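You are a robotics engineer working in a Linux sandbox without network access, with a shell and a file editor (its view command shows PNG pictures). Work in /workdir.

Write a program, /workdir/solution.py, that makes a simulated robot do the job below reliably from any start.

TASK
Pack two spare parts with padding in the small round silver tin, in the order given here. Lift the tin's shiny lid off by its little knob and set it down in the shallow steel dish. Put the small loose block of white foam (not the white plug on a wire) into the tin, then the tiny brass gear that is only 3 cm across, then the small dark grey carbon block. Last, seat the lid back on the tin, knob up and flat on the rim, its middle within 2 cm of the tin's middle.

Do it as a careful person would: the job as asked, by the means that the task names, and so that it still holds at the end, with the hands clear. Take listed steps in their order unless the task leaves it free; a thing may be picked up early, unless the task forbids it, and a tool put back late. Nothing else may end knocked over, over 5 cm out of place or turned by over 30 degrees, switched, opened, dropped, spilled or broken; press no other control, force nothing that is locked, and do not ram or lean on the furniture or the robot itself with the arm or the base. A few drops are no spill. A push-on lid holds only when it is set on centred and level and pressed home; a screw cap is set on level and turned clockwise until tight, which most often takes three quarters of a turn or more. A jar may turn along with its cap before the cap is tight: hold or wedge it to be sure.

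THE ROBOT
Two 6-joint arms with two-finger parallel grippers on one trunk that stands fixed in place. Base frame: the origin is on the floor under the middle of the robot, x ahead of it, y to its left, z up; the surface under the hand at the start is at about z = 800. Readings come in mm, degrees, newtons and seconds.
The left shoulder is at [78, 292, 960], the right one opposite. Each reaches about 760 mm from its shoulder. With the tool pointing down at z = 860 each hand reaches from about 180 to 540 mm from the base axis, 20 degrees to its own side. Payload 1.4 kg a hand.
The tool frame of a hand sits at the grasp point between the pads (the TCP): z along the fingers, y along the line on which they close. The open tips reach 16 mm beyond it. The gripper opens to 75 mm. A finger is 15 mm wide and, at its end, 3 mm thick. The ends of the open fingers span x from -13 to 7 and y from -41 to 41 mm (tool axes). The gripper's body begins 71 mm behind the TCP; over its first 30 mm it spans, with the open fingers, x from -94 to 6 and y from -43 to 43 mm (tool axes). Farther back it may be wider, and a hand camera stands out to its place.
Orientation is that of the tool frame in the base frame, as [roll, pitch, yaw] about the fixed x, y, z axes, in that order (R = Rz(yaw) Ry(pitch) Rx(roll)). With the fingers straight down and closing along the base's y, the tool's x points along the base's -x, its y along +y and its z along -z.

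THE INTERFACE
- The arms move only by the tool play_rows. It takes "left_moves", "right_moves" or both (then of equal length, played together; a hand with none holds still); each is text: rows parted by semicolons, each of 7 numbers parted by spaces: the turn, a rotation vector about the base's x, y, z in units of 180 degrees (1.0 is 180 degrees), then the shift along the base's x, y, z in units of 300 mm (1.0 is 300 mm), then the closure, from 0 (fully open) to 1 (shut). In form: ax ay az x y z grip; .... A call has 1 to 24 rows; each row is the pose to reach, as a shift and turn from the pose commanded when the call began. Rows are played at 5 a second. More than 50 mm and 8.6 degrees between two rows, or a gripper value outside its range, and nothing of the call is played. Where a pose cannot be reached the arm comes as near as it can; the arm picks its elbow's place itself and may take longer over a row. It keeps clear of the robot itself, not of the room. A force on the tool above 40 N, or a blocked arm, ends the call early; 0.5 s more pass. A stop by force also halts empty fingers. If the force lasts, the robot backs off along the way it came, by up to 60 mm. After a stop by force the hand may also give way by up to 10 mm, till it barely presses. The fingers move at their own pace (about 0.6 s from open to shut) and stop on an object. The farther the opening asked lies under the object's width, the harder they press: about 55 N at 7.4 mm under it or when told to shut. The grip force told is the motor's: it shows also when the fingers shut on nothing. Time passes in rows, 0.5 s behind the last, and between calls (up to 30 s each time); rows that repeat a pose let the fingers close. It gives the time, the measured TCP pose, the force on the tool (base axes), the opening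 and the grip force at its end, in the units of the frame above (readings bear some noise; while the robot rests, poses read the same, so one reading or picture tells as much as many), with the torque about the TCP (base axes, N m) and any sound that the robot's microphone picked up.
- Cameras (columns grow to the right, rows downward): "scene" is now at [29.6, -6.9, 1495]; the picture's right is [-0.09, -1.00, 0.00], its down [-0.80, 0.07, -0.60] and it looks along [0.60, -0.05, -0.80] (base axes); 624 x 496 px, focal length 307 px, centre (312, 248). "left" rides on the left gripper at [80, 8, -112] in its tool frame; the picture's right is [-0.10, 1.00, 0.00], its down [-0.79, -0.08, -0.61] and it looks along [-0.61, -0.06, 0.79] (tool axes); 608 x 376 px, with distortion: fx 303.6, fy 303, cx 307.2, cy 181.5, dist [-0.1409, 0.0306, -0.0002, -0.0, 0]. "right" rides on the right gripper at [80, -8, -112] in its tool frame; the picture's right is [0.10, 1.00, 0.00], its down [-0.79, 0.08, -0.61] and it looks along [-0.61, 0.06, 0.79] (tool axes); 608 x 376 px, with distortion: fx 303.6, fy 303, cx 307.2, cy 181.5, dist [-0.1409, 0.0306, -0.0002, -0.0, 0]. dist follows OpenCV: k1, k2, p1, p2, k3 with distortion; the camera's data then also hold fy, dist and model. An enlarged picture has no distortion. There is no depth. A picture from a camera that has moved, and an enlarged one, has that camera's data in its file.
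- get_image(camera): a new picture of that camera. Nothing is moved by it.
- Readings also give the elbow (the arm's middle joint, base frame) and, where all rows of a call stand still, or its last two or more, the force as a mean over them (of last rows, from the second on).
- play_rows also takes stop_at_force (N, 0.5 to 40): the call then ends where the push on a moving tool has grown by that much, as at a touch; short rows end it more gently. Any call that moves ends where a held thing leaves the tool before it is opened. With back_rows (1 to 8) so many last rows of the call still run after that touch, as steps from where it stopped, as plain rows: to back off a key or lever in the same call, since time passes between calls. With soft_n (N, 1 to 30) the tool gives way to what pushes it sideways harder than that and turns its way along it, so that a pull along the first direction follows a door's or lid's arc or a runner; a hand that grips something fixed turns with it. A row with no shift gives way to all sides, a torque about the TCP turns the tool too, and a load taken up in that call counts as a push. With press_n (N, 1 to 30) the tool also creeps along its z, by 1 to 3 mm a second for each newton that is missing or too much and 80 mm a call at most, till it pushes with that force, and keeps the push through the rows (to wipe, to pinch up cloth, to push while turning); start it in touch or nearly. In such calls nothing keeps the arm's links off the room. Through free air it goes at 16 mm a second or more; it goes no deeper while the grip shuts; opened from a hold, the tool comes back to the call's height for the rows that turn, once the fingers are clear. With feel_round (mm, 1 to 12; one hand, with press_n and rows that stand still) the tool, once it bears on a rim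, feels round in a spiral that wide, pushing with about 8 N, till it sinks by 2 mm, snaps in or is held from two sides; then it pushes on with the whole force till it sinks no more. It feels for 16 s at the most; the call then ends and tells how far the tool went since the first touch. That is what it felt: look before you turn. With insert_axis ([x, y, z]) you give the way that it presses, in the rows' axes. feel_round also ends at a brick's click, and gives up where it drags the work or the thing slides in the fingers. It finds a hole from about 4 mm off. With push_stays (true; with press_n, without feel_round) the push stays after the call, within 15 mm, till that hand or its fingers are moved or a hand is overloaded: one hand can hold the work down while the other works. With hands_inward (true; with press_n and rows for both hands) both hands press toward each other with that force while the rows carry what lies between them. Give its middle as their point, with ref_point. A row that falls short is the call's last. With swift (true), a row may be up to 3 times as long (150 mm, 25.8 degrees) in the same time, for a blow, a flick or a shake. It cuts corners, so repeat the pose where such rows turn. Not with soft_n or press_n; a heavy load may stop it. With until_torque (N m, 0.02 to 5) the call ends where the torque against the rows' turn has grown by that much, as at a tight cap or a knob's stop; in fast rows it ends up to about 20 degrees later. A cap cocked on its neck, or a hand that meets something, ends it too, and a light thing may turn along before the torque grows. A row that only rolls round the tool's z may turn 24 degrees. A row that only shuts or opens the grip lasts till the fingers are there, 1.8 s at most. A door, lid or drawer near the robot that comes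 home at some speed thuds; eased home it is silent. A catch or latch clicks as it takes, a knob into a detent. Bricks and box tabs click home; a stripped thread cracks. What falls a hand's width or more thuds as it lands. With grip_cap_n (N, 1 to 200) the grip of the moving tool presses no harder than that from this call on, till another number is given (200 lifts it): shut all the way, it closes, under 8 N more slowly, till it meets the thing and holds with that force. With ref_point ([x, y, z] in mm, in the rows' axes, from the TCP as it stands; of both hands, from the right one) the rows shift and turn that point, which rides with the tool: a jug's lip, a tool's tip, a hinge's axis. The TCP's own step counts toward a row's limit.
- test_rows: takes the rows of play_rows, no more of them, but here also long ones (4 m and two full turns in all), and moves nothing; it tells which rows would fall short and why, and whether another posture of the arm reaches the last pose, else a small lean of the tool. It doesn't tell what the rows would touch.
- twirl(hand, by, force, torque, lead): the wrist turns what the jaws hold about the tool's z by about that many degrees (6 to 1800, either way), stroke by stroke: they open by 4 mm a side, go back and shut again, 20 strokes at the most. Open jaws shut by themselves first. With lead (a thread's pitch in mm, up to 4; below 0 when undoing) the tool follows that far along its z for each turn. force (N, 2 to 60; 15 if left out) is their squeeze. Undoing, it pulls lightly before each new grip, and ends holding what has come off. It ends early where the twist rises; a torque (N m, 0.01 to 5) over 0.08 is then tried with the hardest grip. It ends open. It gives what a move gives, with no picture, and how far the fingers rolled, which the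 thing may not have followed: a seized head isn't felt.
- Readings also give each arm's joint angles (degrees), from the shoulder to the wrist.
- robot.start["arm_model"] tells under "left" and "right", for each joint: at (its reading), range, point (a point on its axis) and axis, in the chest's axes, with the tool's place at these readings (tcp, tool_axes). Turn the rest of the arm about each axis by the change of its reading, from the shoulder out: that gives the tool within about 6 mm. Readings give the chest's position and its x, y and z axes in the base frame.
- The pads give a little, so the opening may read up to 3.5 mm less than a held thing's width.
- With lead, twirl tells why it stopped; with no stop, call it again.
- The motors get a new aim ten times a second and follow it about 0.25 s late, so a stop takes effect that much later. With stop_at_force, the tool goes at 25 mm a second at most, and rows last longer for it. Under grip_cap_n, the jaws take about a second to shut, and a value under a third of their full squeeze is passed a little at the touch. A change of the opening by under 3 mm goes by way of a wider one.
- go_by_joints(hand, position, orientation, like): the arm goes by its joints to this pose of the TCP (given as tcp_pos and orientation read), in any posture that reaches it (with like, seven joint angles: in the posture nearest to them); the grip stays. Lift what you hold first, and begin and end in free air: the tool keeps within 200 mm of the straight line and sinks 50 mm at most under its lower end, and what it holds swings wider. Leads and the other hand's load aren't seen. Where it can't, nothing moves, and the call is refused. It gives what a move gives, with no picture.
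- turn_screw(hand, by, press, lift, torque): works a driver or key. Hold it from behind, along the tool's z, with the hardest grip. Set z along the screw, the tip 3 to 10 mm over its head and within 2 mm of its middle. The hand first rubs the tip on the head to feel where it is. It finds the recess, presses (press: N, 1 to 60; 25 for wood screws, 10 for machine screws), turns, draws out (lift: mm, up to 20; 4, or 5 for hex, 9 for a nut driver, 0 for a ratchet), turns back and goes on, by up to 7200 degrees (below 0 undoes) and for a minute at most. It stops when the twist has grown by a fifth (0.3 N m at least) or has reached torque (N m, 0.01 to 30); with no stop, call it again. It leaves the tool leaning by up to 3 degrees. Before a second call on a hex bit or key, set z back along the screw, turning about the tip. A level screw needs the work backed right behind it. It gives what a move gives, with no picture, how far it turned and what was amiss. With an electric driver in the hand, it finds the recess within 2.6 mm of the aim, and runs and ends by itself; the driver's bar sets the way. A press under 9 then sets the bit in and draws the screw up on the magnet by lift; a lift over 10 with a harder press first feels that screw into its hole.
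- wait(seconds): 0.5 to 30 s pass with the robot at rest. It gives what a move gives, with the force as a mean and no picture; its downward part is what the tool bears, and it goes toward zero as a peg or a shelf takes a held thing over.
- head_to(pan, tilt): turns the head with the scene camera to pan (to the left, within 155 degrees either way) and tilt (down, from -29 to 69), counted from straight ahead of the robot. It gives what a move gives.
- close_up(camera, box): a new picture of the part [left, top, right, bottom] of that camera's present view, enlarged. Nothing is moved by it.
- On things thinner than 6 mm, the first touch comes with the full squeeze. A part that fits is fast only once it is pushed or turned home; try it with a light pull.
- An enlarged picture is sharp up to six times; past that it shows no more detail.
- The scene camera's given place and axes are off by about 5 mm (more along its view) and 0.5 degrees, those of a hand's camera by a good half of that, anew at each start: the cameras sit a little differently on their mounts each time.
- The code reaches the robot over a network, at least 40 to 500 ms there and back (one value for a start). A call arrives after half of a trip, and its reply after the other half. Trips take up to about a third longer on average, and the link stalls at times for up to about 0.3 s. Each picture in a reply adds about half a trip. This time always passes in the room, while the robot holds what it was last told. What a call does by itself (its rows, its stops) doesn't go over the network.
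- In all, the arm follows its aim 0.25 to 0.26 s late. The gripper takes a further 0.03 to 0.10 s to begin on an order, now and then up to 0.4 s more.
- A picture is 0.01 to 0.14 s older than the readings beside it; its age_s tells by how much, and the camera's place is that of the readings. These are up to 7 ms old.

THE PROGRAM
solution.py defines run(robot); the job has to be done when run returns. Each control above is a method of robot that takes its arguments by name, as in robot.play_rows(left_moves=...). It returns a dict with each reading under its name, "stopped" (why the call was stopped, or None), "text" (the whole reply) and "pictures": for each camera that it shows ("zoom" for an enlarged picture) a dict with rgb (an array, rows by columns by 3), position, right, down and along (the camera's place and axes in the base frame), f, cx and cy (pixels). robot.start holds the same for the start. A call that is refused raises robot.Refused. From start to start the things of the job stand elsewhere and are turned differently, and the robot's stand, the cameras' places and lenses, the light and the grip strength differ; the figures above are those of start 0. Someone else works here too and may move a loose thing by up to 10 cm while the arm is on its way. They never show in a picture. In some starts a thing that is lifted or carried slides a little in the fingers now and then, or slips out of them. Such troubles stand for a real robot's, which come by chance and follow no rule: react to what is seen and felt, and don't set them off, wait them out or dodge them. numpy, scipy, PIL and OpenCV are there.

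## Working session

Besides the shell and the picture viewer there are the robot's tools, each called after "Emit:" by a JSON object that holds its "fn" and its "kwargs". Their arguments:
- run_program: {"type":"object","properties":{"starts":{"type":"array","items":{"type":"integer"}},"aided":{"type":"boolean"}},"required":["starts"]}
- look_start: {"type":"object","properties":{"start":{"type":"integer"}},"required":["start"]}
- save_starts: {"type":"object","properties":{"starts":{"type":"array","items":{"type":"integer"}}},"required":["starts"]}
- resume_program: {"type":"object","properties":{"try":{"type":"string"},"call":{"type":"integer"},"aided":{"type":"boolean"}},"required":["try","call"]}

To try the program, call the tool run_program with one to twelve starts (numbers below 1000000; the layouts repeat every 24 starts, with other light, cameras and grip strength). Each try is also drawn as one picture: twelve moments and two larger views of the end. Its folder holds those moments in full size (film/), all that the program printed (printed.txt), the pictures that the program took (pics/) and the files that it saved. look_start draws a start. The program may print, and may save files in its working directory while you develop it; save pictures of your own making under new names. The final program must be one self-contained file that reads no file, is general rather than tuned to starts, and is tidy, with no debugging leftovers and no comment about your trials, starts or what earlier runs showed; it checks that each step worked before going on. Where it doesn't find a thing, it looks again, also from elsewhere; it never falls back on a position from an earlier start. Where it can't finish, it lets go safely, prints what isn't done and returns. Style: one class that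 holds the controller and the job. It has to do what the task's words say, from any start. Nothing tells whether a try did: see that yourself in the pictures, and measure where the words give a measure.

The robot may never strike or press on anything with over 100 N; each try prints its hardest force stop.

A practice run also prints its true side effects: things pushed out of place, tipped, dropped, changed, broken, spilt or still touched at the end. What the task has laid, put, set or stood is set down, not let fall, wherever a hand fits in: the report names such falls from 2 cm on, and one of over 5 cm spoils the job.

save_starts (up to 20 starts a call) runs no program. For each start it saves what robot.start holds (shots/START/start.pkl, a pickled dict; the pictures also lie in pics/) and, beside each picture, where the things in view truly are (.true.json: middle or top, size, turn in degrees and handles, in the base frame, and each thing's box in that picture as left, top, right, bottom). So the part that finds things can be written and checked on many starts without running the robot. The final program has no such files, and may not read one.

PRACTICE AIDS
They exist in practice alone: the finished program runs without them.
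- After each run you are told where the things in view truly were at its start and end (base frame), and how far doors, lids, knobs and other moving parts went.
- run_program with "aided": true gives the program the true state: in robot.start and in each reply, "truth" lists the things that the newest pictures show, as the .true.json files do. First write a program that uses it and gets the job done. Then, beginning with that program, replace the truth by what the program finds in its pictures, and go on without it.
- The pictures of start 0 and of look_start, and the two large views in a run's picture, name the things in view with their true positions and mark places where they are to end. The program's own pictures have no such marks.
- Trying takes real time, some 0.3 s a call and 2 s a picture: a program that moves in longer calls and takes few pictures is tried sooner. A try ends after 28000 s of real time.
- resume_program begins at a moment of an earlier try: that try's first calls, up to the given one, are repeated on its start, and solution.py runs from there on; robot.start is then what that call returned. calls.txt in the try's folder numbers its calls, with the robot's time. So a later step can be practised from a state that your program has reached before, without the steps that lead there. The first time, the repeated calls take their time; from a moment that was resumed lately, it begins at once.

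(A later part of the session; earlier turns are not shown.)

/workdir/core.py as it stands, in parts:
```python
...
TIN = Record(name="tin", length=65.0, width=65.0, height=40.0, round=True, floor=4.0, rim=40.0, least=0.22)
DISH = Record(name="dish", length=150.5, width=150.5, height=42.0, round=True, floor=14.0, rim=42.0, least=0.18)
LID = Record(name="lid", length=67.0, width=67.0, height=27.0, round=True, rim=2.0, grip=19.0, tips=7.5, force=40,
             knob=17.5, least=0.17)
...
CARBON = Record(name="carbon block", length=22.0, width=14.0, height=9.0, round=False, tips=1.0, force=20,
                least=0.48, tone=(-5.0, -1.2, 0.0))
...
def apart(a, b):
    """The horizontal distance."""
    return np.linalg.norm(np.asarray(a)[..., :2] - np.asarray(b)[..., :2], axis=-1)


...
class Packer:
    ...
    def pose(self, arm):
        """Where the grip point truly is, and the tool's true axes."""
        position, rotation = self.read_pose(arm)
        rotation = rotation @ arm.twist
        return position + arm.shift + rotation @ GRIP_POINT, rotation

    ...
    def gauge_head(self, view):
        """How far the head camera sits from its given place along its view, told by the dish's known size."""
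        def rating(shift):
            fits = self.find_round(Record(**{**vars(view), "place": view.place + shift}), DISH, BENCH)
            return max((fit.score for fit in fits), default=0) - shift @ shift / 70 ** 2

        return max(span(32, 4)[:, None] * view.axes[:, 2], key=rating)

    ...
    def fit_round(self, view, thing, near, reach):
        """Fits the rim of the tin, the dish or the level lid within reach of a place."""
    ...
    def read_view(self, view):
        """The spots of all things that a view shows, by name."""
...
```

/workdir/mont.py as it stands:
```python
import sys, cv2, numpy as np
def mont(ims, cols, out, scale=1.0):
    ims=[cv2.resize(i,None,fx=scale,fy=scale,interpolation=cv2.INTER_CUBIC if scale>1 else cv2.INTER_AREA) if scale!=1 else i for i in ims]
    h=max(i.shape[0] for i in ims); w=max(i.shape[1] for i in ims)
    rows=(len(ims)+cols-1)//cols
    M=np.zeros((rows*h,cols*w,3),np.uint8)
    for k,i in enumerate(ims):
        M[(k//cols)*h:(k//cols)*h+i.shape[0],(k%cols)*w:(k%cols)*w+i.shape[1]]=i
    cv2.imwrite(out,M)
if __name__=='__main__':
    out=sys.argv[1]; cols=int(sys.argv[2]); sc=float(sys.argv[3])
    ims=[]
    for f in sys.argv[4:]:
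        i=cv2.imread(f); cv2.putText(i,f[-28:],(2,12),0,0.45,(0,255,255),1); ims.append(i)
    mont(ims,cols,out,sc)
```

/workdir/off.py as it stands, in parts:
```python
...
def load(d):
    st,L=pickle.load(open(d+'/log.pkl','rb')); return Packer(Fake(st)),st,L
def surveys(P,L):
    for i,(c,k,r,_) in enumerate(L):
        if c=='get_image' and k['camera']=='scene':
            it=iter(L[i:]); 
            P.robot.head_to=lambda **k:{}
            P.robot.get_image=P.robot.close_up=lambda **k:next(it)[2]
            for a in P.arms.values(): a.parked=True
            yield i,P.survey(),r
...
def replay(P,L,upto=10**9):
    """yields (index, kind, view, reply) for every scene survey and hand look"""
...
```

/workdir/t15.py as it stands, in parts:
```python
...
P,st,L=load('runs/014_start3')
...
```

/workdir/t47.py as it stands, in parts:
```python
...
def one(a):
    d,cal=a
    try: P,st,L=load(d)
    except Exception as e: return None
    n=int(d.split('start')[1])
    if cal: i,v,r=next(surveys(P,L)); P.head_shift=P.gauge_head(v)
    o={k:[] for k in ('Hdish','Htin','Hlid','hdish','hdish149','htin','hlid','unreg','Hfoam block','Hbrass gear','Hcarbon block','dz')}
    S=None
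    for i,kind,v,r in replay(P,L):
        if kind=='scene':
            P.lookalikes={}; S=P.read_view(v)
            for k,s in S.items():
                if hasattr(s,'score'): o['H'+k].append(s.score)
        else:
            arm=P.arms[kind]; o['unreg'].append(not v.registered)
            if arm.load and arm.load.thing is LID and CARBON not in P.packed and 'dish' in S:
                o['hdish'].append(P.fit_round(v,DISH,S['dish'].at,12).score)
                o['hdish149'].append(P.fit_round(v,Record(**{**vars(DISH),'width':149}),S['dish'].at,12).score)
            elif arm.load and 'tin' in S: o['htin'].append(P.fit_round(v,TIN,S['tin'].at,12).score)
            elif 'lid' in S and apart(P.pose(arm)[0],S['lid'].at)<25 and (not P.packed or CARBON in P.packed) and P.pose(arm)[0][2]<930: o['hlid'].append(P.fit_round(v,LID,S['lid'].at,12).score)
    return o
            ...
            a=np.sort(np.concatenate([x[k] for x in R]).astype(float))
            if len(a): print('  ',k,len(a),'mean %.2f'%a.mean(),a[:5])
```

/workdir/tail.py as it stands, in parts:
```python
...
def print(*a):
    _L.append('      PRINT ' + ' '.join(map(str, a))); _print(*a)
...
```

```bash
cd /workdir && cat t45.py; echo ------; cat t46.py; echo -----; cat mk.sh; nproc
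```

```text
from off import *
import glob,json,os
from multiprocessing import Pool
def truth(n):
    for m in range(n%24,200,24):
        T={}
        for f in glob.glob(f'shots/{m}/**/*.true.json',recursive=True):
            j=json.load(open(f)); j=j['things'] if isinstance(j,dict) and 'things' in j else j
            for t in j: T[t['name']]=np.array(t['centre'])
        if T: return T
def one(d):
    try: P,st,L=load(d)
    except Exception: return None
    n=int(d.split('start')[1]); i,v,r=next(surveys(P,L))
    S=P.read_view(v); T=truth(n)
    names={'dish':'steel parts dish','tin':'dross tin','foam block':'foam piece','brass gear':'brass pinion','carbon block':'carbon brush'}
    k=[a for a in names if a in S and names[a] in T]
    A=np.array([S[a].at[:2] for a in k]); B=np.array([T[names[a]][:2] for a in k])
    a=(A-A.mean(0))@[1,1j]; b=(B-B.mean(0))@[1,1j]; s=abs((a*b.conj()).sum()/(abs(b)**2).sum())
    if 'dish' not in S: return f'{n} no dish {s:.3f}'
    sc=np.arange(0.92,1.081,0.005); q=[P.fit_round(v,Record(**{**vars(DISH),'width':149*x}),S['dish'].at,5).score for x in sc]
    z=[P.arms[kind].shift[2] for i,kind,v2,r in replay(P,L,45) if kind!='scene']
    return (s,n,sc[np.argmax(q)],max(q),S['dish'].score,S['lid'].score if 'lid' in S else -1,np.mean(z))
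if __name__=='__main__':
    cv2.setNumThreads(1)
    with Pool(4) as p: R=[x for x in p.map(one,[x for p in sys.argv[1:] for x in sorted(glob.glob(f'runs/{p}'))]) if x]
    for x in R:
        if isinstance(x,str): print(x)
    for x in sorted(x for x in R if not isinstance(x,str)): print('%.3f %d fit %.3f best %.2f nominal %.2f lid %.2f dz %.1f'%x)
------
from t45 import *
import time
names={'dish':'steel parts dish','tin':'dross tin','foam block':'foam piece','brass gear':'brass pinion','carbon block':'carbon brush'}
def one(d):
    try: P,st,L=load(d)
    except Exception as e: return None
    n=int(d.split('start')[1]); i,v,r=next(surveys(P,L)); T=truth(n)
    mv=lambda o:Record(**{**vars(v),'place':v.place+o*v.axes[:,2]})
    D=Record(**{**vars(DISH),'width':150.5}); t=time.process_time()
    O=span(32,4); q=[max((f.score for f in P.find_round(mv(o),D,BENCH)),default=0) for o in O]; t=time.process_time()-t
    best=O[np.argmax(q-(O/70)**2)]; out=[]
    for k_ in (0,.5,.75,1):
        P.lookalikes={}; w=mv(best*k_); P.scene=w; S=P.read_view(w)
        k=[a for a in names if a in S and names[a] in T]
        A=np.array([S[a].at[:2] for a in k]); B=np.array([T[names[a]][:2] for a in k])
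        a=(A-A.mean(0))@[1,1j]; b=(B-B.mean(0))@[1,1j]
        out.append((abs((a*b.conj()).sum()/(abs(b)**2).sum()),np.linalg.norm(A-B,axis=1).mean(),S['dish'].score,S['lid'].score,len(k)))
    return n,best,np.array(q),np.array(out),t
if __name__=='__main__':
    cv2.setNumThreads(1)
    with Pool(4) as p: R=[x for x in p.map(one,[x for p in sys.argv[1:] for x in sorted(glob.glob(f'runs/{p}'))]) if x]
    A=np.array([x[3] for x in R]); np.set_printoptions(precision=3)
    print(len(R),'cpu',np.mean([x[4] for x in R]),'offsets',sorted(int(x[1]) for x in R))
    print('scale mean',A[:,:,0].mean(0),'sd',A[:,:,0].std(0),'min',A[:,:,0].min(0),'max',A[:,:,0].max(0))
    print('miss mean',A[:,:,1].mean(0),'max',A[:,:,1].max(0))
    print('dish mean',A[:,:,2].mean(0),'min',A[:,:,2].min(0)); print('lid mean',A[:,:,3].mean(0),'min',A[:,:,3].min(0),'found',A[:,:,4].min(0))
    for x in R[:3]+[x for x in R if x[0]==156]: print(x[0],x[2].round(2))
-----
#!/bin/bash
cd /workdir
(cat core.py; echo "_TRACE='take_stock read_view fit_fallen_lid look confirm move set_opening plan_grasp pick put lifts_tin'.split()"; cat tail.py) > solution.py
python3 -c "import ast;ast.parse(open('/workdir/solution.py').read())"
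2
```

```bash
cd /workdir && cat > t48.py <<'EOF'
from t45 import *
def one(a):
    d,gw=a
    try: P,st,L=load(d)
    except Exception as e: return None
    if gw:
        i,v,r=next(surveys(P,L)); P.head_shift=P.gauge_head(v)
    o={k:[] for k in ('Hdish','Hdish149','Htin','Hlid','hdish','hdish150','hdish149','hdish148','htin','hlid','unreg')}
    S=None; n=0
    W=lambda w:Record(**{**vars(DISH),'width':w})
    for i,kind,v,r in replay(P,L,110):
        if kind=='scene':
            P.lookalikes={}; S=P.read_view(v)
            for k,s in S.items():
                if hasattr(s,'score') and 'H'+k in o: o['H'+k].append(s.score)
            if 'dish' in S: o['Hdish149'].append(P.fit_round(v,W(149),S['dish'].at,5).score)
        else:
            arm=P.arms[kind]; o['unreg'].append(not v.registered)
            if arm.load and arm.load.thing is LID and CARBON not in P.packed and 'dish' in S:
                o['hdish'].append(P.fit_round(v,DISH,S['dish'].at,12).score)
                for w in (150,149,148): o['hdish%d'%w].append(P.fit_round(v,W(w),S['dish'].at,12).score)
            elif arm.load and 'tin' in S: o['htin'].append(P.fit_round(v,TIN,S['tin'].at,12).score)
            elif 'lid' in S and apart(P.pose(arm)[0],S['lid'].at)<25 and (not P.packed or CARBON in P.packed) and P.pose(arm)[0][2]<930: o['hlid'].append(P.fit_round(v,LID,S['lid'].at,12).score)
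    return o
if __name__=='__main__':
    cv2.setNumThreads(1)
    D=[x for p in sys.argv[1:] for x in sorted(glob.glob(f'runs/{p}'))]
    for cal in (1,0):
        with Pool(2) as p: R=[x for x in p.map(one,[(d,cal) for d in D]) if x]
        print('cal',cal,flush=True)
        for k in R[0]:
            a=np.sort(np.concatenate([x[k] for x in R]).astype(float))
            if len(a): print('  ',k,len(a),'mean %.2f'%a.mean(),a[:6].round(2),flush=True)
EOF
cat off.py | head -80; grep -h -A12 '"steel parts dish"' shots/0/pics/*scene*.true.json | head -40; timeout 560 python3 t48.py '034_*'
```

```text
import pickle,sys,numpy as np,cv2
from core import *
import core
from mont import mont
np.set_printoptions(suppress=True,linewidth=200,precision=2)
class Fake:
    Refused=RuntimeError
    def __init__(s,st): s.start=st
    def wait(s,**k): return {}
def load(d):
    st,L=pickle.load(open(d+'/log.pkl','rb')); return Packer(Fake(st)),st,L
def surveys(P,L):
    for i,(c,k,r,_) in enumerate(L):
        if c=='get_image' and k['camera']=='scene':
            it=iter(L[i:]); 
            P.robot.head_to=lambda **k:{}
            P.robot.get_image=P.robot.close_up=lambda **k:next(it)[2]
            for a in P.arms.values(): a.parked=True
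            yield i,P.survey(),r
def rgb(v): return np.clip(np.exp(v.logs)-6,0,255).astype(np.uint8)[...,::-1].copy()
def crop(v,p,h,scale):
    u=project(v,np.array(p,float)); M=np.array([[scale,0,h*scale-u[0]*scale],[0,scale,h*scale-u[1]*scale]])
    return cv2.warpAffine(rgb(v),M,(int(2*h*scale),)*2,flags=cv2.INTER_CUBIC)
def restore(P,state):
    P.seen,P.arms,P.last_seen,P.lookalikes,P.handled,P.packed,P.tin_picture=pickle.loads(pickle.dumps(state))
    N={t.name:t for t in (TIN,DISH,LID,FOAM,GEAR,CARBON)}
    for s in list(P.seen.values())+list(P.last_seen.values())+[a.load for a in P.arms.values() if a.load]: s.thing=N[s.thing.name]; vars(s).setdefault('axis',UP)
    P.handled=[N[t.name] for t in P.handled]; P.packed=[N[t.name] for t in P.packed]
def replay(P,L,upto=10**9):
    """yields (index, kind, view, reply) for every scene survey and hand look"""
    for i,(c,k,r,state) in enumerate(L[:upto]):
        if c!='get_image': continue
        restore(P,state); P.readings.update(r)
        if k['camera']=='scene':
            it=iter(L[i:]); P.robot.head_to=lambda **k:{}
            P.robot.get_image=P.robot.close_up=lambda **k:next(it)[2]
            for a in P.arms.values(): a.parked=True
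            yield i,'scene',P.survey(),r
        else:
            P.robot.get_image=lambda camera:r
            yield i,k['camera'],P.look(P.arms[k['camera']]),r
{"time_s": 0.0, "things": [{"name": "plug", "centre": [410.0, 0.0, 853.0], "size": [68.0, 68.0, 27.0], "yaw": -180.0, "tilt": 0, "foot_top_z": [840.0, 867.0], "handles": [[410.0, 0.0, 862.0]], "box": [282, 271, 310, 296]}, {"name": "steel parts dish", "centre": [550.0, -30.0, 821.0], "size": [150.0, 146.0, 42.0], "yaw": 180.0, "tilt": 0, "foot_top_z": [800.0, 842.0], "box": [276, 218, 331, 264]}, {"name": "foam piece", "centre": [375.0, -139.0, 809.0], "corners": [[377.0, -156.0, 814.0], [389.0, -150.0, 805.0], [373.0, -122.0, 805.0], [361.0, -129.0, 814.0]], "top_z": 818.0, "box": [346, 291, 360, 304]}, {"name": "dross tin", "centre": [410.0, 0.0, 820.0], "size": [66.0, 66.0, 40.0], "yaw": -180.0, "tilt": 0, "foot_top_z": [800.0, 840.0], "box": [283, 288, 309, 303]}, {"name": "brass pinion", "centre": [381.0, 223.0, 806.0], "size": [30.0, 30.0, 12.0], "yaw": 38.0, "tilt": 0, "foot_top_z": [800.0, 812.0], "box": [200, 303, 214, 314]}, {"name": "carbon brush", "centre": [499.0, 203.0, 804.0], "size": [39.0, 14.0, 9.0], "yaw": -120.0, "tilt": 0, "foot_top_z": [800.0, 809.0], "box": [216, 263, 225, 271]}, {"name": "worm gearbox", "centre": [417.0, -269.0, 859.0], "size": [114.0, 74.0, 119.0], "yaw": -164.0, "tilt": 0, "foot_top_z": [800.0, 919.0], "box": [376, 235, 426, 303]}, {"name": "output shaft", "centre": [396.0, -212.0, 850.0], "moves": "turns", "axis": [0.28, -0.96, 0.0], "pivot": [413.0, -270.0, 850.0], "now": -0.0, "shut_open": [-2.0, 2.0], "box": [374, 274, 390, 285]}, {"name": "worm gearbox", "centre": [413.0, -453.0, 859.0], "size": [114.0, 74.0, 119.0], "yaw": -80.0, "tilt": 0, "foot_top_z": [800.0,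 919.0], "box": [460, 243, 512, 288]}, {"name": "output shaft", "centre": [414.0, -457.0, 850.0], "moves": "turns", "axis": [0.98, 0.17, 0.0], "pivot": [414.0, -457.0, 850.0], "now": 0.0, "shut_open": [-2.0, 2.0], "box": [482, 278, 497, 294]}, {"name": "output shaft", "centre": [332.0, -511.0, 850.0], "moves": "turns", "axis": [-0.24, -0.97, 0.0], "pivot": [317.0, -570.0, 850.0], "now": -0.0, "shut_open": [-2.0, 2.0], "box": [501, 288, 521, 296]}, {"name": "output shaft", "centre": [519.0, -276.0, 850.0], "moves": "turns", "axis": [0.31, -0.95, 0.0], "pivot": [537.0, -334.0, 850.0], "now": -0.0, "shut_open": [-2.0, 2.0], "box": [388, 234, 402, 242]}, {"name": "worm gearbox", "centre": [541.0, -333.0, 859.0], "size": [114.0, 74.0, 119.0], "yaw": -162.0, "tilt": 0, "foot_top_z": [800.0, 919.0], "box": [387, 198, 437, 249]}, {"name": "worm gearbox", "centre": [321.0, -571.0, 859.0], "size": [114.0, 74.0, 119.0], "yaw": 166.0, "tilt": 0, "foot_top_z": [800.0, 919.0], "box": [505, 263, 551, 325]}, {"name": "worm gearbox", "centre": [575.0, -207.0, 859.0], "size": [114.0, 74.0, 119.0], "yaw": -178.0, "tilt": 0, "foot_top_z": [800.0, 919.0], "box": [347, 193, 387, 252]}, {"name": "output shaft", "centre": [569.0, -146.0, 850.0], "moves": "turns", "axis": [0.03, -1.0, 0.0], "pivot": [571.0, -207.0, 850.0], "now": -0.0, "shut_open": [-2.0, 2.0], "box": [337, 225, 352, 231]}]}
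cal 1
   Hdish 59 mean 0.55 [0.49 0.49 0.49 0.49 0.49 0.49]
   Hdish149 59 mean 0.39 [0.35 0.35 0.36 0.36 0.36 0.36]
   Htin 35 mean 0.70 [0.64 0.66 0.66 0.66 0.67 0.67]
   Hlid 58 mean 0.35 [0.26 0.26 0.26 0.27 0.27 0.27]
   hdish 13 mean 0.25 [0.12 0.21 0.23 0.24 0.24 0.24]
   hdish150 13 mean 0.27 [0.16 0.21 0.24 0.25 0.25 0.26]
   hdish149 13 mean 0.24 [0.15 0.21 0.21 0.22 0.22 0.24]
   hdish148 13 mean 0.22 [0.18 0.19 0.19 0.19 0.2  0.22]
   htin 24 mean 0.46 [-0.49  0.37  0.42  0.43  0.45  0.46]
   hlid 25 mean 0.23 [0.17 0.17 0.18 0.19 0.2  0.2 ]
   unreg 156 mean 0.00 [0. 0. 0. 0. 0. 0.]
```

```bash
cd /workdir && sed -i 's/length=150.5, width=150.5/length=150.0, width=150.0/' core.py && sed -n 800,856p core.py && ./mk.sh && pkill -f t48.py
```

```text
            if view is self.scene and LID in wanted and not self.holder(LID) and LID.name not in found:
                found.update(self.find_fallen_lid(found.get(TIN.name), found.get(DISH.name)))
            if all(thing.name in found or self.holder(thing) for thing in wanted):
                break
        hidden = [part for part in PARTS if self.lies_in(part, TIN) and (part in self.packed or part is CARBON)]
        self.seen = {**{part.name: self.seen[part.name] for part in hidden}, **found}
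        self.map_clutter()

    def spot(self, thing):
        if thing.name not in self.seen:
            raise Setback(f"the {thing.name} is not to be seen")
        return self.seen[thing.name]

    def holder(self, thing):
        return next((arm for arm in self.arms.values() if arm.load and arm.load.thing is thing), None)

    def lies_in(self, thing, vessel):
        if thing.name not in self.seen or vessel.name not in self.seen:
            return False
        spot, middle = self.seen[thing.name], self.seen[vessel.name].at
        slack = 35 if vessel is DISH else 8 if thing is LID else 30
        return spot.at[2] > BENCH and apart(spot.at, middle) < slack and not leans(spot.axis)

    # ------------------------------------------------------------------ planning

    def gap(self, points, *ignored):
        spots = [spot for spot in self.seen.values() if spot.thing not in ignored]
        return min((gaps_to(points, spot).min() for spot in spots), default=99)

    def map_clutter(self):
        """Marks the parts of the bench that things outside the job cover."""
        things = (sample(self.scene.bench, project(self.scene, self.grid)) < 0.5).astype(np.uint8)
        for spot in self.seen.values():
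            for z in np.linspace(0, spot.thing.height, 3):
                middle = onto_plane(self.scene.place, spot.at + UP * z - self.scene.place, BENCH)
                things[apart(self.grid, middle) < spot.thing.length / 2 + 8] = 0
        self.clutter = cv2.dilate(cv2.morphologyEx(things, cv2.MORPH_OPEN, disc(5)), disc(15)).astype(np.float32)

    def crowding(self, points, *ignored):
        """The cost of points of the hand coming near other things."""
        hidden = sample(self.scene.bench, project(self.scene, points[None]))[0] < 0.5
        over = sample(self.clutter, points[None, :, 1::-1] - AREA[0, ::-1])[0] > 0.5
        return (hidden & over & (points[:, 2] < BENCH + 130)).sum() + 3 * max(7 - self.gap(points, *ignored), 0)

    def strain(self, arm, point, rotation):
        """The cost of a pose for a stretched arm; infinite where it is out of reach."""
        read, miss = self.joints_for(arm, point, rotation)
        true, true_miss = self.inverse(arm, point - rotation @ GRIP_POINT, rotation, read)
        return max(STEADY_ELBOW - min(read[2], true[2]), 0) / 2.5 if max(miss, true_miss) < 1 else np.inf

    def grasps(self, arm, spot):
        """The ways to grasp a thing that lies flat, each with its cost."""
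        thing, radial = spot.thing, bearing(spot.at - arm.points[0])
        ignored = (LID, TIN) if thing is LID else (thing,)
        if thing.round:
            ways = [(radial + roll, 0, 0) for roll in span(105, 15)]
        else:
```

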